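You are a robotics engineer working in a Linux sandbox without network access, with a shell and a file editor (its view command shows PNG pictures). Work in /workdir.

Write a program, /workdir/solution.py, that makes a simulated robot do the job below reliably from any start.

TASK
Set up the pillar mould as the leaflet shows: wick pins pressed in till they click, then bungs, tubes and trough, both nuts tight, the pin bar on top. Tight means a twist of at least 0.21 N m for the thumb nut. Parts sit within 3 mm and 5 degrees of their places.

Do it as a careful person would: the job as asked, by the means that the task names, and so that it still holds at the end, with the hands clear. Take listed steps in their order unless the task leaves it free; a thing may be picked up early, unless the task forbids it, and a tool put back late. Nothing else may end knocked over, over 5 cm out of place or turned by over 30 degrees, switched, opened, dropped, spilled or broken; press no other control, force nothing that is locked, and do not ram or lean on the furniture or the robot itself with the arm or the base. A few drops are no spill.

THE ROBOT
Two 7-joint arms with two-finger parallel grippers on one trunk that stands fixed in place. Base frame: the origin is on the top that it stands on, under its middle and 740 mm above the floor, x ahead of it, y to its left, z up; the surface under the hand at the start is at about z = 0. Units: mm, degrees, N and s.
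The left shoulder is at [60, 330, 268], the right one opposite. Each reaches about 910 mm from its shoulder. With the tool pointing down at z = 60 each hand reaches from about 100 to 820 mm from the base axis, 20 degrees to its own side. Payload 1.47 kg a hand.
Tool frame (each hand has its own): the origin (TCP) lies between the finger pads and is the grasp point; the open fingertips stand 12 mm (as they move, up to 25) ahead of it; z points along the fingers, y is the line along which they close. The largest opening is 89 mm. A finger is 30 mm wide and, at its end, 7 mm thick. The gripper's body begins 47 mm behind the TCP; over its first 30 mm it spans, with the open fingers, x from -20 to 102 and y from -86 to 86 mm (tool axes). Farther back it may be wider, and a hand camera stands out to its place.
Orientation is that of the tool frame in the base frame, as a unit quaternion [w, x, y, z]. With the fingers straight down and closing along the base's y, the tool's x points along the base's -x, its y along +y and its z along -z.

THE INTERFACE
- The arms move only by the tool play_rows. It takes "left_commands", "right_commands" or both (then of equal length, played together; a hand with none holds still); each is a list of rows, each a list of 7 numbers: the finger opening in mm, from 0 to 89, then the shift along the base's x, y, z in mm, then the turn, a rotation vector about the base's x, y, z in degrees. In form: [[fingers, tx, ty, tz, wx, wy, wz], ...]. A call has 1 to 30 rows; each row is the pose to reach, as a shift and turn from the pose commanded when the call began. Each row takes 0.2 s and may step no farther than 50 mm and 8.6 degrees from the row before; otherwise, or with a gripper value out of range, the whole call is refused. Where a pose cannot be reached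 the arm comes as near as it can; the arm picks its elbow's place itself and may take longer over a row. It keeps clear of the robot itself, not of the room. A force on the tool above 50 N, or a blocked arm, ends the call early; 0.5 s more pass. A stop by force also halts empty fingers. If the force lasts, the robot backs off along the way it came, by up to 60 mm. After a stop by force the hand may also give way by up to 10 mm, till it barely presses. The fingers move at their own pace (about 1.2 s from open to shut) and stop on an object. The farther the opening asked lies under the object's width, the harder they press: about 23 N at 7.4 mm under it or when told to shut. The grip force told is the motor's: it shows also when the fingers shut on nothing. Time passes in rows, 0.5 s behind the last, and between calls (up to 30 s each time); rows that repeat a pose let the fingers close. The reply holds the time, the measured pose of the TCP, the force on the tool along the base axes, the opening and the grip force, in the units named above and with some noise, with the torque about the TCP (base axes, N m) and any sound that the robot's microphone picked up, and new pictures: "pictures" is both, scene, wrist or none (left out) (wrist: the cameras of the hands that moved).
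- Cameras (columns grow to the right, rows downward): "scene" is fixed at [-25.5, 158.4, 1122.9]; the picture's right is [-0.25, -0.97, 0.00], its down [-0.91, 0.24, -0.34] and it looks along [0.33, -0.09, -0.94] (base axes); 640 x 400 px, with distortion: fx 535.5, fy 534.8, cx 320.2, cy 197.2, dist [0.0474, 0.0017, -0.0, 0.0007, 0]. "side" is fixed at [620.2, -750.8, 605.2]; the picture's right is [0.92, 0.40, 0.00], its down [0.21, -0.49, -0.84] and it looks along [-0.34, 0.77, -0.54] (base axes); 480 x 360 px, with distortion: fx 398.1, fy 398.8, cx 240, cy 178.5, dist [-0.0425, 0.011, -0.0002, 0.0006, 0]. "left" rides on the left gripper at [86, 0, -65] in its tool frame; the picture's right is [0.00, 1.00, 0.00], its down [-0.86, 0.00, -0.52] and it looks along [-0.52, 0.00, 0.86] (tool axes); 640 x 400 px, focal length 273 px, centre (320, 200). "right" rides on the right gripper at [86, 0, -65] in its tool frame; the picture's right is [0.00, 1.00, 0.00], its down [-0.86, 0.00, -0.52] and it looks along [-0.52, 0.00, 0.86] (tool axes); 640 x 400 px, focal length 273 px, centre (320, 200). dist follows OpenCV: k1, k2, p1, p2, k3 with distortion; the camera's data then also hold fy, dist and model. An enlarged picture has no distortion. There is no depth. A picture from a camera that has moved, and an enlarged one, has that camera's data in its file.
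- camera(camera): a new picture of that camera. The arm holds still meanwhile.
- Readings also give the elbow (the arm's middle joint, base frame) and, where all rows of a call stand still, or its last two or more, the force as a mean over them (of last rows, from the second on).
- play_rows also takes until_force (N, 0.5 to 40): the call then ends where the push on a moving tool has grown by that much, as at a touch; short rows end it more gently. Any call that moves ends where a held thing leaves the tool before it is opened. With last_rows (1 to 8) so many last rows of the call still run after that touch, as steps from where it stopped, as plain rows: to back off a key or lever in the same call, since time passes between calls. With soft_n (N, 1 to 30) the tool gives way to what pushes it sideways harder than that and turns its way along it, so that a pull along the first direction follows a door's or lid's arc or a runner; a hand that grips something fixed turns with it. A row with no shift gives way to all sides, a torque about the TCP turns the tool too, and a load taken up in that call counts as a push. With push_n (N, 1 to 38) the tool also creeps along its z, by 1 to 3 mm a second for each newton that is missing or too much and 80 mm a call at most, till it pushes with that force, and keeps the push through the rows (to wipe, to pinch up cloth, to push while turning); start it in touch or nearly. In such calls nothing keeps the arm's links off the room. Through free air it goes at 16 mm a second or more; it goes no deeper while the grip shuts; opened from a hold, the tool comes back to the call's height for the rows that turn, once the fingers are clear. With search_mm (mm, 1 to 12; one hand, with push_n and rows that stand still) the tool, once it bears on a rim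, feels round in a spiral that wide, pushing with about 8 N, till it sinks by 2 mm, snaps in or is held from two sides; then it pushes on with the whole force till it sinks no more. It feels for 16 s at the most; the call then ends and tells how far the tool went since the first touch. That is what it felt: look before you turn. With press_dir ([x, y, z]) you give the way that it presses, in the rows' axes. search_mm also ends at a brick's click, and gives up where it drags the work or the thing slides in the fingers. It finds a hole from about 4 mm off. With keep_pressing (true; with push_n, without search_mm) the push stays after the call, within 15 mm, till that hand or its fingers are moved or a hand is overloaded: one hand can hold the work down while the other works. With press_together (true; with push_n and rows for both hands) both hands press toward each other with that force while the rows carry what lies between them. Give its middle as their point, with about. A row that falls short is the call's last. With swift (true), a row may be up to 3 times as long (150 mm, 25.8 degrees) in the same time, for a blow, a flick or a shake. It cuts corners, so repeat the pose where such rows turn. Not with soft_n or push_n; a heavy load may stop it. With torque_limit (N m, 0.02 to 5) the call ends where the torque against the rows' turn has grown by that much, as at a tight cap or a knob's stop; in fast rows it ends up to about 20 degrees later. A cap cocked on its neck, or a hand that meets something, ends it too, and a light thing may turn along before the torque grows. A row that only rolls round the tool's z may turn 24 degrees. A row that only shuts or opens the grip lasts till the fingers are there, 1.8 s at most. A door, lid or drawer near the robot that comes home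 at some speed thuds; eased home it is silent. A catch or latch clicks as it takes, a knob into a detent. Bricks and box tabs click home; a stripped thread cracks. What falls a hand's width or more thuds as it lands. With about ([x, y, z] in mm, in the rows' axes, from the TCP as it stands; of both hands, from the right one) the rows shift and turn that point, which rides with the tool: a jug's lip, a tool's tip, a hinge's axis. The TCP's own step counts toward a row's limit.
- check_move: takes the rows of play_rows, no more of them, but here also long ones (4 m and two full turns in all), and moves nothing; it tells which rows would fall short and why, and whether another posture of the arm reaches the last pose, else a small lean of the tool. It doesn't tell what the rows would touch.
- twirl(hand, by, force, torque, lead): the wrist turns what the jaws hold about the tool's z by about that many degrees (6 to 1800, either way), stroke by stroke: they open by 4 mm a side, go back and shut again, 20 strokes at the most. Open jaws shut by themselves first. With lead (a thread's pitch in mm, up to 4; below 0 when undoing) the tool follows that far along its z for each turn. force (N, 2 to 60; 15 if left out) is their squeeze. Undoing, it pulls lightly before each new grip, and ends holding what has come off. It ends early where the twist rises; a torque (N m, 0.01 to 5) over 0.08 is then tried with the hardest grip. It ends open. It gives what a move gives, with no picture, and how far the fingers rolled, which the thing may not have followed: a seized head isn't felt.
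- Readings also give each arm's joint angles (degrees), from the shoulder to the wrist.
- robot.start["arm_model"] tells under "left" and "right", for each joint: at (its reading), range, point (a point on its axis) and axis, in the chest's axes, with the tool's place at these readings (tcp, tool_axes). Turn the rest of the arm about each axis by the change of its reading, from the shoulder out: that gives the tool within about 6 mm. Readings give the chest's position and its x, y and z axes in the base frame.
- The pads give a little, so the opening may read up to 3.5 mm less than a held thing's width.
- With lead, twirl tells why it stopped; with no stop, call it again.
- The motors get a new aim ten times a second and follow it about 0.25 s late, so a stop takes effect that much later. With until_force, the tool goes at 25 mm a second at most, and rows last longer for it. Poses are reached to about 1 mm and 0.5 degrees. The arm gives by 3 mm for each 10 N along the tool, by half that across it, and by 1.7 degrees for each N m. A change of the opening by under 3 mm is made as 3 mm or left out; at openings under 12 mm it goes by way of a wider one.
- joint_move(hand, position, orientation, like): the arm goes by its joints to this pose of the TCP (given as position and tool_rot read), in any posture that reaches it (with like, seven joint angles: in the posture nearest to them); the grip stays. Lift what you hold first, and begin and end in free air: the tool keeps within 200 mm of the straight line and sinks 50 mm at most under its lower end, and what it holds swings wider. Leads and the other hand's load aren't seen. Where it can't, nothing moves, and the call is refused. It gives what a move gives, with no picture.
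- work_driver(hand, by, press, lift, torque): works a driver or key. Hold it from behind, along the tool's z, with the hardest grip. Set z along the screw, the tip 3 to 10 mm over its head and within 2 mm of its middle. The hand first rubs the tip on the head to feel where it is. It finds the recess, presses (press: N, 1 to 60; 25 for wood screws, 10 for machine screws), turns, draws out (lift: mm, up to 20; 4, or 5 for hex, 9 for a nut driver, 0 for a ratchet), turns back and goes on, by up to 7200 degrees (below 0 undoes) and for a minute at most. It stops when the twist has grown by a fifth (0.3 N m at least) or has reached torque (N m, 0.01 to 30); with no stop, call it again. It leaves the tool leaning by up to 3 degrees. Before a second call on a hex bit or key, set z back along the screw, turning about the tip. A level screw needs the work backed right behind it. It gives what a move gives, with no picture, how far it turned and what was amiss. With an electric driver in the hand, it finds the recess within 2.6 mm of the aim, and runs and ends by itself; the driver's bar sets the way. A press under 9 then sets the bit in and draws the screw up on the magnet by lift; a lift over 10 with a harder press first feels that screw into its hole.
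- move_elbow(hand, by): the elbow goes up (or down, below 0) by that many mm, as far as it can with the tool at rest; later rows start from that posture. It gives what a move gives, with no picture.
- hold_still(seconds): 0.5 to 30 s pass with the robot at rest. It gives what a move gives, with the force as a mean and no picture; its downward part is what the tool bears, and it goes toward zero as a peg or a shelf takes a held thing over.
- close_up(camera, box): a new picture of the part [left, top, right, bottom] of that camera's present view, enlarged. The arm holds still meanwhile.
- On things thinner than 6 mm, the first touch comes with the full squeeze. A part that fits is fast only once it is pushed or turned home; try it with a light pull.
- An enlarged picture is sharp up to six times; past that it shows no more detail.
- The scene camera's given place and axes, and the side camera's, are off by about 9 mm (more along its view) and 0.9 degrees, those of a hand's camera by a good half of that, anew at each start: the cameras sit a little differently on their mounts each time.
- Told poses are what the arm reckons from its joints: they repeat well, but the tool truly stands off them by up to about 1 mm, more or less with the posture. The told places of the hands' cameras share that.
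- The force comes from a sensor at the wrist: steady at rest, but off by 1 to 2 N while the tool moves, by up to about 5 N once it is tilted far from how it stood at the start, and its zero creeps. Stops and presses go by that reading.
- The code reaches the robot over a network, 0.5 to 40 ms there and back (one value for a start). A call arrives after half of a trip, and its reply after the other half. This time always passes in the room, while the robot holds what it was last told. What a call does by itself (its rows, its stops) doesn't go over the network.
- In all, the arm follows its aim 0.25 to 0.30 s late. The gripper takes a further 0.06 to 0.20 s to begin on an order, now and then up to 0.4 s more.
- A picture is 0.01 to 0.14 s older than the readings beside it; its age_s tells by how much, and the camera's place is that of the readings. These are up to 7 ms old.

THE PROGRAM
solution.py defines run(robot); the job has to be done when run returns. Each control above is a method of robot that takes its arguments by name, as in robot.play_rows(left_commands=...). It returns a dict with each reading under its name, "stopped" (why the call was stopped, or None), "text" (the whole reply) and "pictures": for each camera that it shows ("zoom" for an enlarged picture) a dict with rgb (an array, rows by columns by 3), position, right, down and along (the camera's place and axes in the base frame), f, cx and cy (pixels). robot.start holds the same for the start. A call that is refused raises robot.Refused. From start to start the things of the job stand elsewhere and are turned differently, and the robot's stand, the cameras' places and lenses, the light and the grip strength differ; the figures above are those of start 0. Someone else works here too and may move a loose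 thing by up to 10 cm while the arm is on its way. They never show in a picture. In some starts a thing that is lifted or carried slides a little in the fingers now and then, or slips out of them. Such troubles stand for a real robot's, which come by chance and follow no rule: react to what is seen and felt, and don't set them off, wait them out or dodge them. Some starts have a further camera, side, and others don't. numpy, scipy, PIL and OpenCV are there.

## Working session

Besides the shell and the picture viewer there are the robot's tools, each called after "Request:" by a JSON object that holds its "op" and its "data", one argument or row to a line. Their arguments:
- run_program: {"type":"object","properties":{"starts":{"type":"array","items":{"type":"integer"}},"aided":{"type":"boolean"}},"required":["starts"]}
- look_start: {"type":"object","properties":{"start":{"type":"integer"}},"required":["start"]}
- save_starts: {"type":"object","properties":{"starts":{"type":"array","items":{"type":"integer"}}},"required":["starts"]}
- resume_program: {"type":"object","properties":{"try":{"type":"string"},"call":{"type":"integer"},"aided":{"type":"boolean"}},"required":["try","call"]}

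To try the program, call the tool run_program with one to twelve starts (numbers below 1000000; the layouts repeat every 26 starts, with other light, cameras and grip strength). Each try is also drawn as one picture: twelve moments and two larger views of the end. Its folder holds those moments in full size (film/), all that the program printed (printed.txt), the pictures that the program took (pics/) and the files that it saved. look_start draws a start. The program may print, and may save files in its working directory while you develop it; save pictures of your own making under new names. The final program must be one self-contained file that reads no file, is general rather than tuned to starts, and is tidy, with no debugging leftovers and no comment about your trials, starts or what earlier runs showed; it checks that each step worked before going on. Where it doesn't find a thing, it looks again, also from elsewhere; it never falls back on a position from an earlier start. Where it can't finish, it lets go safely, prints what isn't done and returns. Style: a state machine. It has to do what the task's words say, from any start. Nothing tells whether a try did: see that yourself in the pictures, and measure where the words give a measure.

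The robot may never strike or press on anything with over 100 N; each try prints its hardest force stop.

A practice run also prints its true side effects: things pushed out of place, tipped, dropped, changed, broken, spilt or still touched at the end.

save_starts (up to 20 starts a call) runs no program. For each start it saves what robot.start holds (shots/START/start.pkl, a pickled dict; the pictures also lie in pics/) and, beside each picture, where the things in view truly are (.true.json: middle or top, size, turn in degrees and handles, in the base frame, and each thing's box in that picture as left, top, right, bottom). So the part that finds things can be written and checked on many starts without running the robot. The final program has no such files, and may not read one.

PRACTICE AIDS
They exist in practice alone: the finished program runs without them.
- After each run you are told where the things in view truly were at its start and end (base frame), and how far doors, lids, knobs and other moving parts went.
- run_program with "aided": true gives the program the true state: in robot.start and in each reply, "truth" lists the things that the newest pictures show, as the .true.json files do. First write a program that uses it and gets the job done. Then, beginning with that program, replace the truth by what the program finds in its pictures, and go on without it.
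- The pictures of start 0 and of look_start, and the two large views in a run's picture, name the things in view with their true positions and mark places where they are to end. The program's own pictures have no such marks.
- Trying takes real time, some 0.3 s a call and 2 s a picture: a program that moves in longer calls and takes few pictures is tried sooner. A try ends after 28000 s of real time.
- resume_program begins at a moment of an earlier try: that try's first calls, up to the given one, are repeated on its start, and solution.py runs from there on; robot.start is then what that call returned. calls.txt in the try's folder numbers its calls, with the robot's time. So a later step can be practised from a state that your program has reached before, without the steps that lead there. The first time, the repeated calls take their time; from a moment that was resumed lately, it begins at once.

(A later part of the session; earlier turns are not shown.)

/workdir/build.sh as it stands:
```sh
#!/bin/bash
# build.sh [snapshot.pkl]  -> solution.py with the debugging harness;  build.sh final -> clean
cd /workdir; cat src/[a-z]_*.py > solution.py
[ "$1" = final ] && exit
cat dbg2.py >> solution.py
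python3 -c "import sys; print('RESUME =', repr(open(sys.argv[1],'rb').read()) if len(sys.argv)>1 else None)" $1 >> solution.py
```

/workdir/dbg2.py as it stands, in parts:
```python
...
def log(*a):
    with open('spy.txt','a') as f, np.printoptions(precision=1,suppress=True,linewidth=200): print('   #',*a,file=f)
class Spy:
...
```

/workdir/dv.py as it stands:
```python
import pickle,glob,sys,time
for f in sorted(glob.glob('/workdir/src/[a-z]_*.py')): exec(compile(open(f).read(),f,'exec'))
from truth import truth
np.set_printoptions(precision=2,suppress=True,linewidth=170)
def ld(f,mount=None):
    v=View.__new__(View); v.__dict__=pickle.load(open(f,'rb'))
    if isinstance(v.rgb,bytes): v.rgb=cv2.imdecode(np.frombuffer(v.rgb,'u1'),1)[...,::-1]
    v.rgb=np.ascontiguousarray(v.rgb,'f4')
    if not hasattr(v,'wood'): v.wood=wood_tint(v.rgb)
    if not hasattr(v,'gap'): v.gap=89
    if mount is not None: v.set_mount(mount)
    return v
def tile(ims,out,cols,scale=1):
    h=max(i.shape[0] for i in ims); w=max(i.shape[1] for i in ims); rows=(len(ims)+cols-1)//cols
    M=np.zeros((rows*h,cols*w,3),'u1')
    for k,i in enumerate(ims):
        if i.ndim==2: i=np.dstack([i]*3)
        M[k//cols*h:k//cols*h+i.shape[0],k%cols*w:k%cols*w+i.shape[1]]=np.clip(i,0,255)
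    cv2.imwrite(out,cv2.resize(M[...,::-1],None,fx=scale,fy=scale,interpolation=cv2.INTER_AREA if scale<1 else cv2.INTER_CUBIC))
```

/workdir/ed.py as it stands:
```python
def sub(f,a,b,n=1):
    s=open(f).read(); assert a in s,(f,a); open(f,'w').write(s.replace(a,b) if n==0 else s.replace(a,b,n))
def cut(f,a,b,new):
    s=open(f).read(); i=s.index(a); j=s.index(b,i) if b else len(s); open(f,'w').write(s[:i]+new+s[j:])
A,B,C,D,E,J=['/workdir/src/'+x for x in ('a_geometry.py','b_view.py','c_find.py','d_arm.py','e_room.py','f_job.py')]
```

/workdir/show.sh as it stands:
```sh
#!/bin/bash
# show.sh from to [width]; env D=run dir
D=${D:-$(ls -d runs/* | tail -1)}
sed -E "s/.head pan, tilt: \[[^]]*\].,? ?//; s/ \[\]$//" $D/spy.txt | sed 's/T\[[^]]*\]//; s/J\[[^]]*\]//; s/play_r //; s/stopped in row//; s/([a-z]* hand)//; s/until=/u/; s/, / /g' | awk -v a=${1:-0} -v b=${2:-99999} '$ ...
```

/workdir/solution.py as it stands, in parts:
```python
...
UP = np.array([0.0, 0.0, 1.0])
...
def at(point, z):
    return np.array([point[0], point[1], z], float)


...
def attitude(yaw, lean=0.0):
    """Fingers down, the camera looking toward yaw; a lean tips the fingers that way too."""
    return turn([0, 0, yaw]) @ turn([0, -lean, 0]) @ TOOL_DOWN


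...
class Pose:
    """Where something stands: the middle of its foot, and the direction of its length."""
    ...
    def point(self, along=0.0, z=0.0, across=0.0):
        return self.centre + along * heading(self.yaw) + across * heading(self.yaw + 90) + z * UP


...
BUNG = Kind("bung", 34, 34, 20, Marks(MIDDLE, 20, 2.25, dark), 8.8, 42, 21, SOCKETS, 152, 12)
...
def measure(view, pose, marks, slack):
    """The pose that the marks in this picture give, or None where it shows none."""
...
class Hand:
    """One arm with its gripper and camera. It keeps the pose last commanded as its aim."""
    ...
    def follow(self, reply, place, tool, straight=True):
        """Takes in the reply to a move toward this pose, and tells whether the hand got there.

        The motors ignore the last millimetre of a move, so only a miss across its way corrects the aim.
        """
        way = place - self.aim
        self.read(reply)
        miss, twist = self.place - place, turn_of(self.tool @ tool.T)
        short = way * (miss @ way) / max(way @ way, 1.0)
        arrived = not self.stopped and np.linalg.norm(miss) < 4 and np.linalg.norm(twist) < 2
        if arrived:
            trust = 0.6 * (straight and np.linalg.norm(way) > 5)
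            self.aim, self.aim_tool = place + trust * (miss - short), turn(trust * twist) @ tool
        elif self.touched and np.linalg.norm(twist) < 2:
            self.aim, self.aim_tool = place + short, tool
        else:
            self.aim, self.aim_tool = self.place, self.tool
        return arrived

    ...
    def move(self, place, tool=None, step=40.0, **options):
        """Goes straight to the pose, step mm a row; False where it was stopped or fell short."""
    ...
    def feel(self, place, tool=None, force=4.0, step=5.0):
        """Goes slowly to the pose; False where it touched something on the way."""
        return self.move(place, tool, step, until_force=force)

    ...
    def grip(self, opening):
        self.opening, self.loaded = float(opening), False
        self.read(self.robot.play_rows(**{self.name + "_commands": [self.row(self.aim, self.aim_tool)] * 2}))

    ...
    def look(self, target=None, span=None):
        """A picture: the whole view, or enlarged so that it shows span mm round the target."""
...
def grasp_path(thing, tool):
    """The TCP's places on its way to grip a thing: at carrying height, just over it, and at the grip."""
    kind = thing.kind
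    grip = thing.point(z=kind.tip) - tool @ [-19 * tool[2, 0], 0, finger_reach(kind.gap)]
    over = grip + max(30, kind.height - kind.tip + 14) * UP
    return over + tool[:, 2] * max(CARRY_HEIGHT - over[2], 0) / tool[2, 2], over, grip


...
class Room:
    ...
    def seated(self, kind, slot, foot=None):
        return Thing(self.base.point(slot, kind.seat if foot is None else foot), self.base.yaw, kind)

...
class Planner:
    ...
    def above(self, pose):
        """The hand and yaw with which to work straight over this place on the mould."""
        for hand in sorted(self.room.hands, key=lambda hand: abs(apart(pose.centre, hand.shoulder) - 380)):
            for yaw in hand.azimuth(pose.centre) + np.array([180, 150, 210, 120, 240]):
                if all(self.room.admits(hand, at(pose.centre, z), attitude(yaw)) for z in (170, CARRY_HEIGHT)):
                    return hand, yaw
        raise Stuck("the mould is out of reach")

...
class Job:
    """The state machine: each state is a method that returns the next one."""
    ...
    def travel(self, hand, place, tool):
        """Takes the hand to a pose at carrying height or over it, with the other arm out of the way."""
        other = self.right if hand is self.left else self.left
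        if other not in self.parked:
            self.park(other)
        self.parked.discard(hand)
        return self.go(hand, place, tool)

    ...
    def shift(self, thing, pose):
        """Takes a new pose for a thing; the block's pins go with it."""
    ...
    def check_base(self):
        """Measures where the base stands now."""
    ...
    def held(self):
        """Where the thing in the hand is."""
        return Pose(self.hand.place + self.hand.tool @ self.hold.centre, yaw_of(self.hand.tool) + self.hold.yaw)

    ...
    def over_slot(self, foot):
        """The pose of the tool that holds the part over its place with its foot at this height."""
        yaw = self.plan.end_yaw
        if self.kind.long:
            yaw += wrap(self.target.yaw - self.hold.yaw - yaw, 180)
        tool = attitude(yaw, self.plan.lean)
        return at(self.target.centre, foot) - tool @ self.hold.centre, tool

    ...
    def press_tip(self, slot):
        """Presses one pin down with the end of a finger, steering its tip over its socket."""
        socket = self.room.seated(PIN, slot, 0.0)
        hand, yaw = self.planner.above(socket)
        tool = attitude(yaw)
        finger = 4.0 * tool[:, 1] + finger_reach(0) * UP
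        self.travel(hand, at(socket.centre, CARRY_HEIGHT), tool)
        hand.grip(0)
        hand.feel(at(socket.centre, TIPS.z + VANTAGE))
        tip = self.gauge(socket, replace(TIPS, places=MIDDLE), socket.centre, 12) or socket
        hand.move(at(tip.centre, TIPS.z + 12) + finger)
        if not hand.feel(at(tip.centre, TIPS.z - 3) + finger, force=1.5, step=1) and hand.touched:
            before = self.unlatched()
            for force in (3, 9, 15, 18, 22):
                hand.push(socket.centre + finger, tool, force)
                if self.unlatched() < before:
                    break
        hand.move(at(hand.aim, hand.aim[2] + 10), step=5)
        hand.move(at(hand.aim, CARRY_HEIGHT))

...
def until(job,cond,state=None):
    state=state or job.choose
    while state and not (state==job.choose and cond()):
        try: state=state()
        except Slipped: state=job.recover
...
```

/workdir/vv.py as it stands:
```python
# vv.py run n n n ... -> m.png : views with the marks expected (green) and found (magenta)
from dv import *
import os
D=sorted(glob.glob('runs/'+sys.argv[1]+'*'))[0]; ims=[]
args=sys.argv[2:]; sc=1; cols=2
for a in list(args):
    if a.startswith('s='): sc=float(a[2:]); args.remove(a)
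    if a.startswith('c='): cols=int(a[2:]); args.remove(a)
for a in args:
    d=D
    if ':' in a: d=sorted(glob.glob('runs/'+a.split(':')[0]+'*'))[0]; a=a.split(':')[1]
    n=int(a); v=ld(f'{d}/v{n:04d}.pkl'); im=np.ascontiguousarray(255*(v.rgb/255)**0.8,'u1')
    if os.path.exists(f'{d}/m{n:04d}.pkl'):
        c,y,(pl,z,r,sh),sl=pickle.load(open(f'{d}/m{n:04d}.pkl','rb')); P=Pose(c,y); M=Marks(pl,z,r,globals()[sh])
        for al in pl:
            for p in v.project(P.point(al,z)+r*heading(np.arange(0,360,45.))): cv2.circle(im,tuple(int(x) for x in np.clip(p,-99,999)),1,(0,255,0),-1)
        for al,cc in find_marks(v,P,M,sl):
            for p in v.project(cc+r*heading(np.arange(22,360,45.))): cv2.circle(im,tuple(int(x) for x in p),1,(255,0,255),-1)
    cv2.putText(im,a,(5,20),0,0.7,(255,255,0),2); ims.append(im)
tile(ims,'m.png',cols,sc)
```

```bash
cd /workdir && D=runs/035_start30 ./show.sh 0 110 130 | grep -E "marks|hold \[|heard|u2|PLAN" | cut -c1-100; D=runs/035_start30 ./show.sh 118 200 120 | grep -v -E "hold_s|joint_"
```

```text
   # PLAN bung -100.0 right (452.0 41.0 0 0.0) lean 0.0 yaw 240 240 room 14.0 spot None real 0
   # marks 11 r2.25 0:-1.4,0.3
   # marks 14 r2.25 0:-0.5,-0.9
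   # marks 16 r2.25 0:-0.5,-0.8
   # hold [-0.4 -0.  34. ] 120.41
   # marks 22 r2.25 0:-0.1,-0.1
   # marks 23 r5.3 -100:-1.4,1.0 -50:-1.6,1.1
   # marks 24 r1.0 0:-0.5,-1.0
28 r u2 t382.0 [337.4 -191.9 158.9] F[0.1 0.8 0.1]  g26.9 
   # marks 29 r1.0 0:-0.0,-0.6
30 r u2 t384.8 [337.5 -191.4 134.1] F[0.3 0.5 0.2]  g27.2  ['heard: pop' ' 11 : TOUCH']
31 r t386.2 [337.5 -191.4 134.1] F[0.3 0.7 0.2]  g41.9  ['heard: snap']
   # marks 33 r2.25 0:1.3,2.3
   # PLAN bung -50.0 left (455.0 101.0 0 0.0) lean 0.0 yaw 135 120 room 14.0 spot None real 51
   # marks 44 r2.25 0:0.3,0.6
   # marks 47 r2.25 0:0.3,0.3
   # marks 49 r2.25 0:0.3,-0.6
   # hold [-0.   0.2 35.2] 225.18
   # marks 55 r2.25 0:-0.2,0.4
   # marks 56 r5.3 -50:0.7,-1.5 0:0.7,-1.5
   # marks 57 r1.0 NONE
61 l u2 t429.1 [338.9 -142.3 161.0] F[-0.1 -0.4 0.0]  g25.9 
   # marks 62 r1.0 0:-0.1,-0.1
63 l u2 t432.5 [338.8 -142.2 120.8] F[-0.3 -0.2 0.0]  g25.9 
   # marks 66 r2.25 0:1.7,4.6
   # PLAN bung 0.0 left (378.5 135.5 0 0.0) lean 0.0 yaw 240 120 room 14.0 spot None real 102
   # marks 75 r2.25 0:2.9,1.5
   # marks 78 r2.25 0:-0.1,0.1
   # marks 80 r2.25 0:0.3,0.1
   # hold [ 0.2  0.2 34.5] 120.00
   # marks 86 r2.25 0:0.1,0.1
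   # marks 87 r5.3 0:0.2,-0.0 50:0.2,0.0
   # marks 88 r1.0 NONE
92 l u2 t472.8 [338.9 -91.8 160.0] F[-0.3 -0.2 -0.1]  g26.9 
   # marks 93 r1.0 0:0.3,-0.0
94 l u2 t476.2 [338.1 -92.4 120.1] F[-0.4 -0.4 0.0]  g26.9  ['heard: pop']
95 l t477.6 [338.1 -92.4 120.1] F[-0.4 -0.4 0.2]  g41.6  ['heard: snap']
   # marks 97 r2.25 0:0.3,-0.1
   # PLAN bung 50.0 left (405.5 410.0 0 0.0) lean 0.0 yaw 195 120 room 14.0 spot None real 148
   # marks 106 r2.25 0:-0.7,0.9
   # marks 109 r2.25 0:0.0,0.0
   # marks 118 r5.3 50:0.3,0.1 100:0.2,0.2
   # marks 119 r1.0 0:1.3,-0.9
   # > carry -> feed
120 l t510.8 [340.6 -43.8 242.0] F[-0.3 -0.3 0.0]  g20.5 
121 l u4.0 t513.8 [340.4 -43.6 186.2] F[-0.4 -0.3 -0.4]  g20.5 
122 l t514.5 [340.6 -43.6 186.7] F[-0.3 -0.3 -0.2]  g20.5 
123 l u2 t516.9 [341.0 -43.2 161.0] F[-0.2 -0.3 0.0]  g25.9  ['heard: pop']
   # marks 124 r1.0 0:-0.1,-0.3
125 l u2 t518.2 [340.6 -43.2 156.6] F[-0.4 -0.3 -0.4]  g25.9  ['heard: pop' ' 4 : TOUCH']
126 l t519.4 [340.0 -42.6 186.4] F[-0.3 -0.3 -0.3]  g25.9 
   # marks 127 r2.25 0:0.4,-0.7
128 l t520.2 [341.0 -44.9 186.6] F[-0.5 -0.2 0.0]  g25.9 
129 l u2 t522.5 [341.4 -45.2 160.5] F[-0.3 -0.1 -0.2]  g25.9 
   # marks 130 r1.0 NONE
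131 l u2 t526.0 [341.1 -44.7 120.9] F[-0.2 -0.4 -0.3]  g25.9 
   # > feed -> let_go
132 l t527.3 [341.1 -44.6 120.9] F[-0.5 -0.3 0.0]  g42.2 
133 l t528.7 [341.6 -44.2 190.0] F[-0.3 -0.1 -0.2]  g42.2 
   # marks 134 r2.25 0:3.9,2.1
135 l t529.9 [341.3 -44.2 285.1] F[-0.4 -0.1 -0.6]  g42.2 
   # > let_go -> choose
136 l t530.9 [338.8 7.6 284.7] F[-0.5 0.0 0.0]  g42.2 
137 l t532.3 [338.8 7.5 284.7] F[-0.2 0.0 0.0]  g24.3 
138 l u4.0 t538.6 [339.4 7.7 140.2] F[-0.4 -0.2 0.2]  g24.3 
139 l t540.2 [339.5 7.7 140.1] F[0.3 0.3 0.0]  g3.8 
   # slot 100.0
140 l u8 t541.4 [339.3 7.5 142.1] F[-0.4 -0.6 0.1]  g3.8  ['heard: pop']
141 l t542.1 [339.3 7.7 143.6] F[-0.5 -0.3 -0.1]  g3.8 
142 l t543.5 [339.2 7.7 143.6] F[-0.4 -0.1 0.0]  g24.0 
143 l t544.5 [339.2 7.5 200.5] F[-0.3 -0.3 0.1]  g24.0 
   # unl 3
144 l t545.6 [339.2 7.9 284.6] F[-0.2 0.1 -0.1]  g24.0 
145 l t546.6 [338.7 7.6 285.7] F[-0.5 0.0 0.1]  g24.0 
146 l t548.2 [338.7 7.6 285.6] F[-0.4 -0.1 0.1]  g0.0 
147 l u4.0 t550.6 [339.4 8.0 241.7] F[-0.3 0.0 0.4]  g0.0 
   # marks 148 r1.0 0:3.7,-2.0
149 l t551.6 [339.9 3.3 184.2] F[-0.5 -0.3 0.4]  g0.0 
150 l u1.5 t555.0 [339.7 2.7 172.3] F[-0.2 0.0 1.0]  g0.0  [' 14 : TOUCH']
151 l push_=3 press=[0 0 -1] t556.4 [336.2 5.3 172.2] F[-0.3 0.0 2.8]  g0.0 
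152 l push_=9 press=[0 0 -1] t557.8 [337.2 4.3 171.6] F[-0.2 0.0 8.6]  g0.0 
153 l push_=15 press=[0 0 -1] t559.1 [338.0 3.4 169.9] F[1.8 -1.5 11.7]  g0.0  ['heard: snap']
154 l t560.1 [334.7 7.0 171.3] F[-0.1 -0.2 0.1]  g0.0 
155 l t561.4 [335.1 6.4 285.6] F[-0.3 0.1 0.2]  g0.0 
   # NOTE tip 100.0
160 r t571.6 [339.7 -42.5 285.3] F[0.5 1.1 0.1]  g0.0 
161 r u4.0 t574.0 [339.6 -42.3 242.0] F[0.5 0.9 0.3]  g0.0 
   # marks 162 r1.0 0:-4.6,-5.6
163 r t575.2 [337.2 -51.3 183.5] F[0.3 1.1 0.4]  g0.0 
164 r u1.5 t579.3 [337.1 -50.2 168.9] F[-0.1 1.2 0.6]  g0.0  [' 16 : TOUCH']
165 r push_=3 press=[0 0 -1] t580.6 [342.0 -44.8 167.5] F[-1.0 1.3 1.8]  g0.0 
166 r push_=9 press=[0 0 -1] t582.1 [343.3 -44.5 163.5] F[-0.9 1.3 7.4]  g0.0 
167 r push_=15 press=[0 0 -1] t583.5 [344.3 -43.4 163.1] F[-0.3 0.9 14.9]  g0.0 
168 r push_=18 press=[0 0 -1] t584.9 [343.3 -44.5 163.2] F[1.1 0.7 18.0]  g0.0 
169 r push_=22 press=[0 0 -1] t586.2 [343.1 -44.4 163.2] F[1.7 0.1 22.4]  g0.0 
170 r t587.2 [339.7 -47.2 163.6] F[0.6 1.3 7.4]  g0.0 
171 r t588.7 [337.4 -47.9 280.7] F[0.2 1.0 0.2]  g0.0 
   # NOTE tip 50.0
172 r t589.5 [337.3 -47.7 285.0] F[0.4 0.8 0.3]  g0.0 
173 r t590.5 [338.5 -92.0 284.7] F[0.4 1.1 -0.1]  g0.0 
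174 r t591.5 [338.6 -92.3 284.7] F[0.3 0.9 0.1]  g0.0 
175 r u4.0 t593.8 [339.1 -92.0 242.2] F[0.1 0.8 0.4]  g0.0 
   # marks 176 r1.0 NONE
177 r t594.8 [341.8 -95.6 183.1] F[0.1 0.9 0.4]  g0.0 
178 r u1.5 t598.4 [342.3 -95.1 172.3] F[0.4 0.9 0.9]  g0.0  ['heard: pop' ' 15 : TOUCH']
179 r push_=3 press=[0 0 -1] t599.8 [341.7 -94.9 171.7] F[0.4 0.7 4.2]  g0.0 
180 r push_=9 press=[0 0 -1] t601.2 [342.6 -94.9 171.1] F[0.4 0.8 8.9]  g0.0 
181 r push_=15 press=[0 0 -1] t602.5 [342.8 -96.9 164.2] F[4.3 -2.7 7.0]  g0.0  ['heard: snap']
182 r t603.5 [339.8 -96.2 170.5] F[0.2 0.9 0.6]  g0.0  ['heard: pop']
183 r t604.8 [339.9 -96.1 281.4] F[0.5 0.9 0.3]  g0.0 
   # NOTE tip 0.0
184 r t605.8 [338.9 -142.7 281.1] F[0.1 0.8 0.3]  g0.0 
185 r t606.8 [339.0 -142.2 281.2] F[0.3 0.9 0.3]  g0.0 
186 r u4.0 t609.2 [339.3 -141.7 240.8] F[0.1 0.6 0.4]  g0.0 
   # marks 187 r1.0 NONE
188 r t610.2 [340.7 -145.8 181.2] F[0.6 0.4 0.2]  g0.0 
189 r u1.5 t613.1 [341.1 -145.1 172.3] F[0.1 0.8 1.1]  g0.0  ['heard: pop' ' 12 : TOUCH']
190 r push_=3 press=[0 0 -1] t614.5 [341.8 -146.2 171.9] F[0.3 0.7 2.9]  g0.0 
191 r push_=9 press=[0 0 -1] t615.9 [342.1 -144.9 171.5] F[0.2 0.6 8.0]  g0.0 
192 r push_=15 press=[0 0 -1] t617.2 [341.1 -145.0 170.4] F[-1.8 -1.3 15.4]  g0.0  ['heard: snap']
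193 r t618.2 [339.6 -145.7 173.1] F[0.2 0.8 0.2]  g0.0  ['heard: pop']
194 r t619.5 [339.9 -145.6 285.4] F[0.3 0.9 0.4]  g0.0  ['heard: snap']
   # NOTE tip -50.0
195 r t620.5 [338.9 -193.0 285.1] F[0.3 0.8 0.3]  g0.0 
196 r t621.5 [339.1 -192.3 285.2] F[0.3 0.9 0.4]  g0.0 
197 r u4.0 t623.9 [338.6 -192.3 242.2] F[0.2 0.7 0.5]  g0.0 
   # marks 198 r1.0 NONE
199 r t624.9 [340.7 -195.9 183.8] F[0.6 0.9 0.4]  g0.0 
200 r u1.5 t628.5 [341.0 -195.5 172.1] F[0.3 0.9 1.2]  g0.0  ['heard: pop' ' 15 : TOUCH']
```

```bash
cd /workdir && python3 vv.py 035_start30 24 57 88 119 176 187 148 162 62 s=0.66 c=3
```

```text
(no output)
```

View /workdir/m.png

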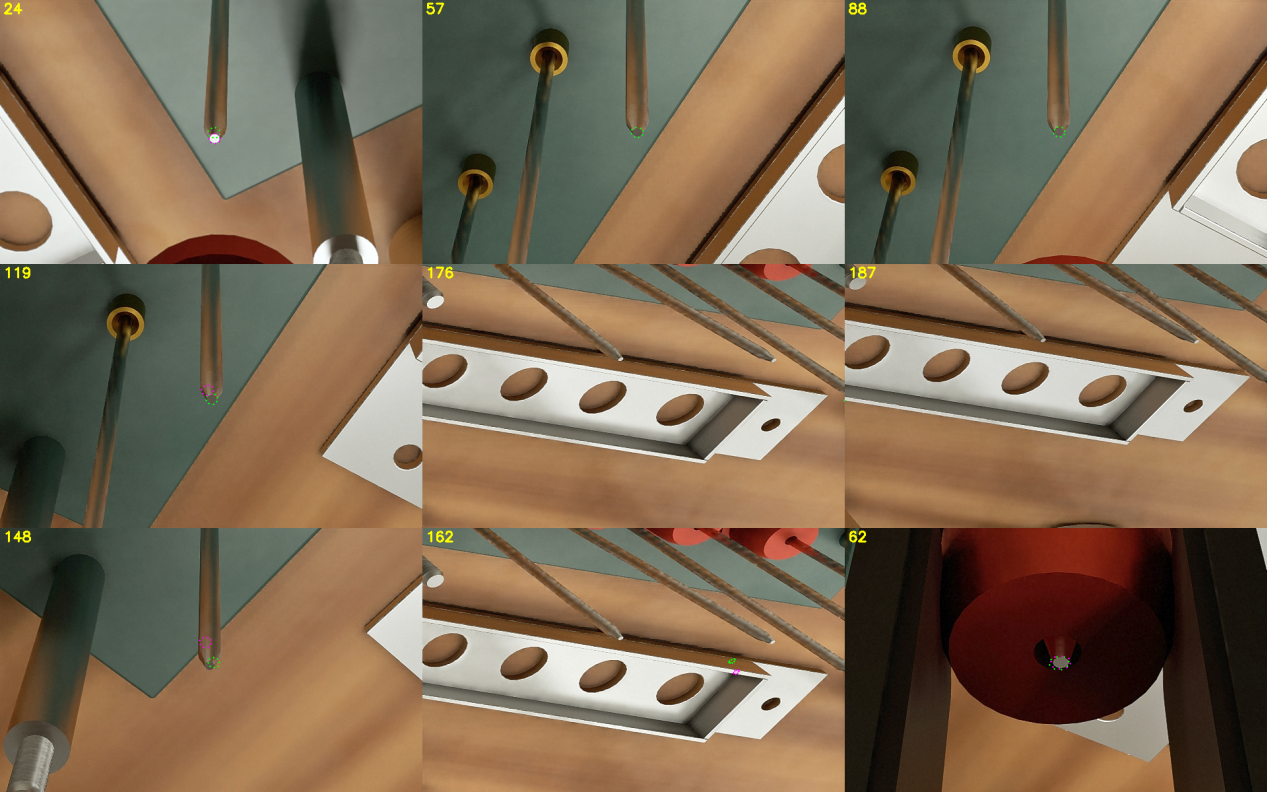

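```bash
cd /workdir && cat > mkfull.sh <<'G'
#!/bin/bash
# mkfull.sh < body : an experiment from the start; body defines exp(job)
./build.sh; cat until.txt >> solution.py; tee last_exp.txt >> solution.py; cat >> solution.py <<'F'
def run(robot):
    job=Job(Spy(robot)); exp(job); log('END real %.0f'%(_t.time()-job.robot.t0))
F
G
chmod +x mkfull.sh
cat >> dbg2.py <<'F'

_follow=Hand.follow
def _follow2(self,reply,place,tool,straight=True):
    way=place-self.aim; r=_follow(self,reply,place,tool,straight)
    if r: open('miss.txt','a').write(' '.join('%.2f'%x for x in (self.robot.n,self.side,straight,*way,*(self.place-place),*place))+'\n')
    return r
Hand.follow=_follow2
F
python3 - <<'F'
from ed import *
sub(D,'trust = 0.6 * (straight and np.linalg.norm(way) > 5)','trust = (0.3 if np.linalg.norm(miss - short) < 1 else 0.7) * (straight and np.linalg.norm(way) > 5)')
sub(J,'''        hand, yaw = self.planner.above(socket)
''','''        hand, yaw = self.planner.above(socket)
        self.hand = hand
''')
F
./mkfull.sh <<'F'
def exp(job):
    R=job.room; rec=[]
    job.unlatched0=job.unlatched
    def grasp():
        plan,hand,thing=job.plan,job.hand,job.plan.thing
        if job.kind is not BUNG or plan.spot: return Job.grasp(job)
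        tool=attitude(plan.yaw); r={'hand':hand.name,'slot':job.slot}
        def see(name,pose,marks,slack,span=20):
            v=hand.look(pose.point(z=marks.z),span); p=measure(v,pose,marks,slack); r[name]=(v.n,p and p.centre); return p
        for z in (190,115,64):
            hand.feel(at(thing.centre,z),tool); p=see(f'A{z}',thing,BUNG.marks,9 if z==190 else 4)
            if p: job.shift(thing,p)
            elif z==64: hand.move(at(hand.aim,285)); return job.choose
            if z==190: hand.move(at(thing.centre,z),tool)
        hand.feel(grasp_path(thing,tool)[2],tool,3,3); see('Apre',thing,BUNG.marks,3); r['pre']=(hand.place,hand.tool)
        hand.grip(7); p=see('Apost',thing,BUNG.marks,3) or thing; r['post']=(hand.place,hand.tool)
        job.hold=Pose(hand.tool.T@(p.centre-hand.place),0)
        if r['A115'][1] is not None: job.hold.centre[0]=(hand.tool.T@(r['A115'][1]-hand.place))[0]
        R.loose.remove(thing); hand.loaded=True; hand.move(at(hand.aim,64),step=10); hand.move(at(hand.aim,285))
        job.target=R.seated(BUNG,job.slot,0.0); place,tool=job.over_slot(152); job.travel(hand,at(place,285),tool)
        for z in (242,190):
            hand.feel(at(place,z),tool)
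            if z==242: see('H',job.held(),BUNG.marks,4); r['H0']=(hand.place,hand.tool)
            job.check_base(); r[f'S{z}']=(job.robot.n,R.base.point(job.slot),R.base.yaw)
        job.target=R.seated(BUNG,job.slot,0.0); place,tool=job.over_slot(152)
        for name,s in (('L',55),('R',-55)):
            hand.move(at(place,194)+s*tool[:,1]); hand.move(hand.aim-4*UP); r[name]=hand.look(job.target.point(z=130),25).n
        hand.move(at(place,200)); hand.feel(place); hand.move(place); k=len(job.sounds)
        hand.feel(place-28*UP,tool,2,3); r['T1']=hand.look(job.target.point(z=147),10).n; r['at1']=(hand.place,hand.tool); r['s1']=job.sounds[k:]
        hand.grip(42); hand.grip(42); r['T2']=hand.look(job.target.point(z=147),10).n; r['at2']=(hand.place,hand.tool); r['s2']=job.sounds[k:]
        R.fitted.add((BUNG,job.slot)); hand.move(at(hand.aim,285)); rec.append(r); _p.dump(rec,open('acc.pkl','wb'))
        job.sounds[:]=['snap']*5
        return job.choose
    job.grasp=grasp
    try: until(job,lambda:(BUNG,100.0) in R.fitted,job.survey)
    except Stuck as e: log('NOTE stuck',e)
F
```

```text
(no output)
```

Request:
{"op": "run_program", "data": {
  "starts": [27,28,30,37,39,41,32,44],
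  "aided": true
}}

```text
start 27: the program ran to its end; ended at 624 s after 413 calls; force stops 0; side effects: none; picture: runs/036_start27/film.png
truly, at the start (base frame, mm): mould base middle [337.0, -126.0, 63.0], turned -88.0 degrees; bung middle [344.0, 147.0, 10.0], turned 65.0 degrees; mould tube middle [342.0, -572.0, 45.0], turned -28.0 degrees; bung middle [493.0, 337.0, 10.0], turned 61.0 degrees; mould tube middle [118.0, -154.0, 45.0], turned 142.0 degrees; bung middle [465.0, 249.0, 10.0], turned 50.0 degrees; mould tube middle [409.0, -354.0, 45.0], turned 60.0 degrees; bung middle [150.0, -77.0, 10.0], turned -18.0 degrees; mould tube middle [287.0, -459.0, 45.0], turned 16.0 degrees; bung middle [404.0, 361.0, 10.0], turned -131.0 degrees; mould tube middle [222.0, -347.0, 45.0], turned -137.0 degrees; pouring trough middle [218.0, -100.0, 8.0], turned -91.0 degrees; pin bar middle [445.0, -89.0, 8.0], turned -87.0 degrees; wick pin middle [150.0, 226.0, 74.0], turned 82.0 degrees; wick pin middle [145.0, 186.0, 74.0], turned 82.0 degrees; wick pin middle [142.0, 145.0, 74.0], turned 82.0 degrees
truly, at the end (base frame, mm): mould base middle [337.0, -126.0, 63.0], turned -88.0 degrees; bung middle [341.0, -226.0, 22.0], turned 71.0 degrees; mould tube middle [342.0, -572.0, 45.0], turned -28.0 degrees; bung middle [337.0, -126.0, 22.0], turned 26.0 degrees; mould tube middle [118.0, -154.0, 45.0], turned 142.0 degrees; bung middle [339.0, -176.0, 22.0], turned 12.0 degrees; mould tube middle [409.0, -354.0, 45.0], turned 60.0 degrees; bung middle [334.0, -26.0, 22.0], turned 41.0 degrees; mould tube middle [287.0, -459.0, 45.0], turned 16.0 degrees; bung middle [336.0, -76.0, 22.0], turned 163.0 degrees; mould tube middle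 [222.0, -347.0, 45.0], turned -137.0 degrees; pouring trough middle [218.0, -100.0, 8.0], turned -91.0 degrees; pin bar middle [445.0, -89.0, 8.0], turned -87.0 degrees; wick pin middle [336.0, -76.0, 80.0], turned -163.0 degrees; wick pin middle [334.0, -26.0, 80.0], turned 101.0 degrees; wick pin middle [337.0, -126.0, 80.0], turned -132.0 degrees

start 28: the program ran to its end; ended at 188 s after 103 calls; force stops 0; side effects: none; picture: runs/036_start28/film.png
truly, at the start (base frame, mm): mould base middle [362.0, 229.0, 63.0], turned -87.0 degrees; bung middle [93.0, 477.0, 10.0], turned -92.0 degrees; mould tube middle [230.0, -155.0, 45.0], turned 92.0 degrees; bung middle [509.0, 605.0, 10.0], turned 147.0 degrees; mould tube middle [336.0, -72.0, 45.0], turned -174.0 degrees; bung middle [129.0, 550.0, 10.0], turned 57.0 degrees; mould tube middle [506.0, -119.0, 45.0], turned 80.0 degrees; bung middle [388.0, 575.0, 10.0], turned -19.0 degrees; mould tube middle [378.0, -146.0, 45.0], turned -42.0 degrees; bung middle [405.0, 653.0, 10.0], turned -124.0 degrees; mould tube middle [290.0, -186.0, 45.0], turned 113.0 degrees; pouring trough middle [158.0, 80.0, 8.0], turned -78.0 degrees; pin bar middle [458.0, 177.0, 8.0], turned 97.0 degrees; wick pin middle [268.0, 566.0, 74.0], turned 86.0 degrees; wick pin middle [265.0, 526.0, 74.0], turned 86.0 degrees; wick pin middle [265.0, 485.0, 74.0], turned 86.0 degrees
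truly, at the end (base frame, mm): mould base middle [362.0, 229.0, 63.0], turned -87.0 degrees; bung middle [93.0, 477.0, 10.0], turned -92.0 degrees; mould tube middle [230.0, -155.0, 45.0], turned 92.0 degrees; bung middle [509.0, 605.0, 10.0], turned 147.0 degrees; mould tube middle [336.0, -72.0, 45.0], turned -174.0 degrees; bung middle [129.0, 550.0, 10.0], turned 57.0 degrees; mould tube middle [506.0, -119.0, 45.0], turned 80.0 degrees; bung middle [388.0, 575.0, 10.0], turned -19.0 degrees; mould tube middle [378.0, -146.0, 45.0], turned -42.0 degrees; bung middle [405.0, 653.0, 10.0], turned -124.0 degrees; mould tube middle [290.0, -186.0, 45.0], turned 113.0 degrees; pouring trough middle [158.0, 80.0, 8.0], turned -78.0 degrees; pin bar middle [470.0, 184.0, 8.0], turned 93.0 degrees; wick pin middle [268.0, 566.0, 74.0], turned 86.0 degrees; wick pin middle [265.0, 526.0, 74.0], turned 86.0 degrees; wick pin middle [265.0, 485.0, 74.0], turned 86.0 degrees

start 30: the program ran to its end; ended at 631 s after 419 calls; force stops 0; side effects: pm bung5 is still touched; picture: runs/036_start30/film.png
truly, at the start (base frame, mm): mould base middle [339.0, -92.0, 63.0], turned -90.0 degrees; bung middle [405.0, 411.0, 10.0], turned -57.0 degrees; mould tube middle [482.0, -349.0, 45.0], turned 12.0 degrees; bung middle [452.0, 41.0, 10.0], turned 121.0 degrees; mould tube middle [107.0, -135.0, 45.0], turned 14.0 degrees; bung middle [456.0, 102.0, 10.0], turned -89.0 degrees; mould tube middle [238.0, -386.0, 45.0], turned -45.0 degrees; bung middle [381.0, 137.0, 10.0], turned -175.0 degrees; mould tube middle [344.0, -331.0, 45.0], turned 22.0 degrees; bung middle [185.0, 335.0, 10.0], turned 151.0 degrees; mould tube middle [526.0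, -534.0, 45.0], turned 16.0 degrees; pouring trough middle [227.0, -148.0, 8.0], turned -91.0 degrees; pin bar middle [448.0, -180.0, 8.0], turned -103.0 degrees; wick pin middle [203.0, 236.0, 74.0], turned 56.0 degrees; wick pin middle [180.0, 202.0, 74.0], turned 56.0 degrees; wick pin middle [159.0, 166.0, 74.0], turned 56.0 degrees
truly, at the end (base frame, mm): mould base middle [339.0, -92.0, 63.0], turned -90.0 degrees; bung middle [339.0, -43.0, 22.0], turned -142.0 degrees; mould tube middle [482.0, -349.0, 45.0], turned 12.0 degrees; bung middle [338.0, -193.0, 22.0], turned 99.0 degrees; mould tube middle [107.0, -135.0, 45.0], turned 14.0 degrees; bung middle [338.0, -142.0, 22.0], turned -107.0 degrees; mould tube middle [238.0, -386.0, 45.0], turned -45.0 degrees; bung middle [339.0, -93.0, 22.0], turned -141.0 degrees; mould tube middle [344.0, -331.0, 45.0], turned 22.0 degrees; bung middle [221.0, 416.0, 256.0], turned -15.0 degrees; mould tube middle [526.0, -534.0, 45.0], turned 16.0 degrees; pouring trough middle [227.0, -148.0, 8.0], turned -91.0 degrees; pin bar middle [448.0, -180.0, 8.0], turned -103.0 degrees; wick pin middle [338.0, -192.0, 80.0], turned 156.0 degrees; wick pin middle [339.0, -42.0, 80.0], turned 91.0 degrees; wick pin middle [339.0, 8.0, 80.0], turned 91.0 degrees

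start 37: the program ran to its end; ended at 320 s after 191 calls; force stops 0; side effects: none; picture: runs/036_start37/film.png
truly, at the start (base frame, mm): mould base middle [330.0, 50.0, 63.0], turned -90.0 degrees; bung middle [398.0, 279.0, 10.0], turned -154.0 degrees; mould tube middle [169.0, -213.0, 45.0], turned 35.0 degrees; bung middle [311.0, 510.0, 10.0], turned 96.0 degrees; mould tube middle [421.0, -202.0, 45.0], turned 22.0 degrees; bung middle [487.0, 502.0, 10.0], turned -86.0 degrees; mould tube middle [435.0, -129.0, 45.0], turned 61.0 degrees; bung middle [153.0, 264.0, 10.0], turned 139.0 degrees; mould tube middle [335.0, -428.0, 45.0], turned 103.0 degrees; bung middle [8.0, 244.0, 10.0], turned -73.0 degrees; mould tube middle [399.0, -352.0, 45.0], turned -47.0 degrees; pouring trough middle [235.0, 50.0, 8.0], turned -90.0 degrees; pin bar middle [428.0, 74.0, 8.0], turned 83.0 degrees; wick pin middle [280.0, 430.0, 74.0], turned 92.0 degrees; wick pin middle [282.0, 390.0, 74.0], turned 92.0 degrees; wick pin middle [286.0, 348.0, 74.0], turned 92.0 degrees
truly, at the end (base frame, mm): mould base middle [330.0, 50.0, 63.0], turned -90.0 degrees; bung middle [398.0, 279.0, 10.0], turned -154.0 degrees; mould tube middle [169.0, -213.0, 45.0], turned 35.0 degrees; bung middle [311.0, 510.0, 10.0], turned 96.0 degrees; mould tube middle [421.0, -202.0, 45.0], turned 22.0 degrees; bung middle [487.0, 502.0, 10.0], turned -86.0 degrees; mould tube middle [418.0, -133.0, 45.0], turned 73.0 degrees; bung middle [153.0, 264.0, 10.0], turned 139.0 degrees; mould tube middle [335.0, -428.0, 45.0], turned 103.0 degrees; bung middle [8.0, 244.0, 10.0], turned -73.0 degrees; mould tube middle [399.0, -352.0, 45.0], turned -47.0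 degrees; pouring trough middle [465.0, 51.0, 8.0], turned -92.0 degrees; pin bar middle [424.0, 74.0, 8.0], turned 85.0 degrees; wick pin middle [280.0, 430.0, 74.0], turned 92.0 degrees; wick pin middle [282.0, 390.0, 74.0], turned 92.0 degrees; wick pin middle [286.0, 348.0, 74.0], turned 92.0 degrees

start 39: the program ran to its end; ended at 685 s after 466 calls; force stops 0; side effects: none; picture: runs/036_start39/film.png
truly, at the start (base frame, mm): mould base middle [324.0, 96.0, 63.0], turned -89.0 degrees; bung middle [471.0, 265.0, 10.0], turned -85.0 degrees; mould tube middle [472.0, 69.0, 45.0], turned -35.0 degrees; bung middle [142.0, 195.0, 10.0], turned -162.0 degrees; mould tube middle [479.0, -108.0, 45.0], turned -122.0 degrees; bung middle [464.0, 464.0, 10.0], turned 113.0 degrees; mould tube middle [172.0, -252.0, 45.0], turned -64.0 degrees; bung middle [373.0, 419.0, 10.0], turned 169.0 degrees; mould tube middle [412.0, 121.0, 45.0], turned 6.0 degrees; bung middle [410.0, 350.0, 10.0], turned -2.0 degrees; mould tube middle [238.0, -132.0, 45.0], turned -170.0 degrees; pouring trough middle [229.0, 80.0, 8.0], turned -91.0 degrees; pin bar middle [128.0, -1.0, 8.0], turned -94.0 degrees; wick pin middle [198.0, 528.0, 74.0], turned 111.0 degrees; wick pin middle [212.0, 490.0, 74.0], turned 111.0 degrees; wick pin middle [229.0, 452.0, 74.0], turned 111.0 degrees
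truly, at the end (base frame, mm): mould base middle [324.0, 96.0, 63.0], turned -89.0 degrees; bung middle [325.0, -4.0, 22.0], turned -108.0 degrees; mould tube middle [472.0, 69.0, 45.0], turned -35.0 degrees; bung middle [323.0, 196.0, 22.0], turned -67.0 degrees; mould tube middle [479.0, -108.0, 45.0], turned -122.0 degrees; bung middle [324.0, 147.0, 22.0], turned 45.0 degrees; mould tube middle [172.0, -252.0, 45.0], turned -64.0 degrees; bung middle [324.0, 96.0, 22.0], turned 110.0 degrees; mould tube middle [412.0, 121.0, 45.0], turned 6.0 degrees; bung middle [325.0, 46.0, 22.0], turned -68.0 degrees; mould tube middle [238.0, -132.0, 45.0], turned -170.0 degrees; pouring trough middle [220.0, 94.0, 8.0], turned -89.0 degrees; pin bar middle [128.0, -1.0, 8.0], turned -94.0 degrees; wick pin middle [323.0, 196.0, 80.0], turned 13.0 degrees; wick pin middle [324.0, 146.0, 80.0], turned -26.0 degrees; wick pin middle [324.0, 96.0, 80.0], turned -25.0 degrees

start 41: the program ran to its end; ended at 249 s after 151 calls; force stops 0; side effects: none; picture: runs/036_start41/film.png
truly, at the start (base frame, mm): mould base middle [340.0, -121.0, 63.0], turned -90.0 degrees; bung middle [457.0, 286.0, 10.0], turned -105.0 degrees; mould tube middle [476.0, -221.0, 45.0], turned 19.0 degrees; bung middle [232.0, 360.0, 10.0], turned 36.0 degrees; mould tube middle [283.0, -379.0, 45.0], turned -80.0 degrees; bung middle [466.0, 164.0, 10.0], turned -136.0 degrees; mould tube middle [365.0, -415.0, 45.0], turned -116.0 degrees; bung middle [265.0, 175.0, 10.0], turned -99.0 degrees; mould tube middle [197.0, -371.0, 45.0], turned 121.0 degrees; bung middle [451.0, 76.0, 10.0], turned 142.0 degrees; mould tube middle [441.0, -558.0, 45.0], turned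 -28.0 degrees; pouring trough middle [225.0, -143.0, 8.0], turned -91.0 degrees; pin bar middle [414.0, -148.0, 8.0], turned -91.0 degrees; wick pin middle [112.0, 183.0, 74.0], turned 102.0 degrees; wick pin middle [120.0, 144.0, 74.0], turned 102.0 degrees; wick pin middle [132.0, 104.0, 74.0], turned 102.0 degrees
truly, at the end (base frame, mm): mould base middle [340.0, -121.0, 63.0], turned -90.0 degrees; bung middle [457.0, 286.0, 10.0], turned -105.0 degrees; mould tube middle [476.0, -221.0, 45.0], turned 19.0 degrees; bung middle [232.0, 360.0, 10.0], turned 36.0 degrees; mould tube middle [283.0, -379.0, 45.0], turned -80.0 degrees; bung middle [466.0, 164.0, 10.0], turned -136.0 degrees; mould tube middle [365.0, -415.0, 45.0], turned -116.0 degrees; bung middle [265.0, 175.0, 10.0], turned -99.0 degrees; mould tube middle [197.0, -371.0, 45.0], turned 121.0 degrees; bung middle [451.0, 76.0, 10.0], turned 142.0 degrees; mould tube middle [441.0, -558.0, 45.0], turned -28.0 degrees; pouring trough middle [225.0, -143.0, 8.0], turned -91.0 degrees; pin bar middle [414.0, -148.0, 8.0], turned -91.0 degrees; wick pin middle [111.0, 183.0, 74.0], turned 102.0 degrees; wick pin middle [120.0, 144.0, 74.0], turned 102.0 degrees; wick pin middle [264.0, -46.0, 6.0], turned -171.0 degrees

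start 32: the program crashed; ended at 774 s after 510 calls; force stops 0; side effects: pm bung5 is still touched; picture: runs/036_start32/film.png
truly, at the start (base frame, mm): mould base middle [333.0, 200.0, 63.0], turned -90.0 degrees; bung middle [105.0, 581.0, 10.0], turned 2.0 degrees; mould tube middle [439.0, -29.0, 45.0], turned -151.0 degrees; bung middle [515.0, 473.0, 10.0], turned -144.0 degrees; mould tube middle [451.0, -122.0, 45.0], turned 116.0 degrees; bung middle [411.0, 661.0, 10.0], turned -12.0 degrees; mould tube middle [181.0, -67.0, 45.0], turned -78.0 degrees; bung middle [118.0, 221.0, 10.0], turned 67.0 degrees; mould tube middle [289.0, -80.0, 45.0], turned -56.0 degrees; bung middle [145.0, 425.0, 10.0], turned 134.0 degrees; mould tube middle [243.0, -143.0, 45.0], turned -106.0 degrees; pouring trough middle [230.0, 189.0, 8.0], turned -90.0 degrees; pin bar middle [420.0, 142.0, 8.0], turned -90.0 degrees; wick pin middle [267.0, 623.0, 74.0], turned 108.0 degrees; wick pin middle [279.0, 584.0, 74.0], turned 108.0 degrees; wick pin middle [295.0, 546.0, 74.0], turned 108.0 degrees
truly, at the end (base frame, mm): mould base middle [333.0, 200.0, 63.0], turned -90.0 degrees; bung middle [333.0, 150.0, 22.0], turned -139.0 degrees; mould tube middle [439.0, -29.0, 45.0], turned -151.0 degrees; bung middle [332.0, 101.0, 22.0], turned 108.0 degrees; mould tube middle [451.0, -122.0, 45.0], turned 116.0 degrees; bung middle [334.0, 201.0, 22.0], turned -115.0 degrees; mould tube middle [181.0, -67.0, 45.0], turned -78.0 degrees; bung middle [334.0, 251.0, 22.0], turned -128.0 degrees; mould tube middle [289.0, -80.0, 45.0], turned -56.0 degrees; bung middle [326.0, 410.0, 259.0], turned 134.0 degrees; mould tube middle [243.0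, -143.0, 45.0], turned -106.0 degrees; pouring trough middle [230.0, 189.0, 8.0], turned -90.0 degrees; pin bar middle [438.0, 149.0, 8.0], turned -90.0 degrees; wick pin middle [334.0, 300.0, 80.0], turned 12.0 degrees; wick pin middle [334.0, 250.0, 80.0], turned -25.0 degrees; wick pin middle [333.0, 200.0, 80.0], turned -26.0 degrees
Traceback (most recent call last):
  File "solution.py", line 1438, in run
    job=Job(Spy(robot)); exp(job); log('END real %.0f'%(_t.time()-job.robot.t0))
                         ~~~^^^^^
  File "solution.py", line 1435, in exp
    try: until(job,lambda:(BUNG,100.0) in R.fitted,job.survey)
         ~~~~~^^^^^^^^^^^^^^^^^^^^^^^^^^^^^^^^^^^^^^^^^^^^^^^^
  File "solution.py", line 1399, in until
    try: state=state()
               ~~~~~^^
  File "solution.py", line 1355, in g
    r=f(self,*a,**k); P=self.plan
  File "solution.py", line 1162, in set_down
    if self.travel(hand, high, tool) and hand.reaches([over, grip], tool):
       ~~~~~~~~~~~^^^^^^^^^^^^^^^^^^
  File "solution.py", line 889, in travel
    return self.go(hand, place, tool)
           ~~~~~~~^^^^^^^^^^^^^^^^^^^
  File "solution.py", line 911, in go
    arrived = move(*pose)
  File "solution.py", line 575, in swing
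    reply = self.robot.joint_move(hand=self.name, position=place.tolist(), orientation=[w, x, y, z],
  File "solution.py", line 1326, in g
    try: r=f(**k)
           ~^^^^^
Refused: it found no way there; nothing moved

start 44: the program ran to its end; ended at 760 s after 525 calls; force stops 0; side effects: none; picture: runs/036_start44/film.png
truly, at the start (base frame, mm): mould base middle [333.0, 217.0, 63.0], turned -92.0 degrees; bung middle [399.0, 705.0, 10.0], turned -92.0 degrees; mould tube middle [318.0, -249.0, 45.0], turned -134.0 degrees; bung middle [95.0, 566.0, 10.0], turned 131.0 degrees; mould tube middle [108.0, 62.0, 45.0], turned 38.0 degrees; bung middle [195.0, 441.0, 10.0], turned -115.0 degrees; mould tube middle [425.0, 0.0, 45.0], turned -127.0 degrees; bung middle [332.0, 651.0, 10.0], turned -166.0 degrees; mould tube middle [120.0, -175.0, 45.0], turned -52.0 degrees; bung middle [454.0, 544.0, 10.0], turned 90.0 degrees; mould tube middle [184.0, -177.0, 45.0], turned -18.0 degrees; pouring trough middle [235.0, 200.0, 8.0], turned -90.0 degrees; pin bar middle [432.0, 202.0, 8.0], turned -96.0 degrees; thumb nut middle [244.0, -14.0, 12.0], turned 26.0 degrees; thumb nut middle [281.0, -129.0, 12.0], turned 127.0 degrees; pin rack middle [263.0, 515.0, 15.0], turned -93.0 degrees
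truly, at the end (base frame, mm): mould base middle [333.0, 217.0, 63.0], turned -92.0 degrees; bung middle [335.0, 267.0, 22.0], turned 166.0 degrees; mould tube middle [318.0, -249.0, 45.0], turned -134.0 degrees; mould tube middle [108.0, 62.0, 45.0], turned 38.0 degrees; bung middle [337.0, 317.0, 22.0], turned -21.0 degrees; mould tube middle [425.0, 0.0, 45.0], turned -127.0 degrees; bung middle [333.0, 217.0, 22.0], turned 83.0 degrees; mould tube middle [120.0, -175.0, 45.0], turned -52.0 degrees; bung middle [328.0, 117.0, 22.0], turned -2.0 degrees; mould tube middle [184.0, -177.0, 45.0], turned -18.0 degrees; pouring trough middle [178.0, 98.0, 8.0], turned 88.0 degrees; pin bar middle [432.0, 202.0, 8.0], turned -96.0 degrees; wick pin middle [337.0, 317.0, 80.0], turned -29.0 degrees; wick pin middle [331.0, 167.0, 80.0], turned -28.0 degrees; wick pin middle [329.0, 117.0, 80.0], turned -29.0 degrees; thumb nut middle [244.0, -14.0, 12.0], turned 26.0 degrees
```

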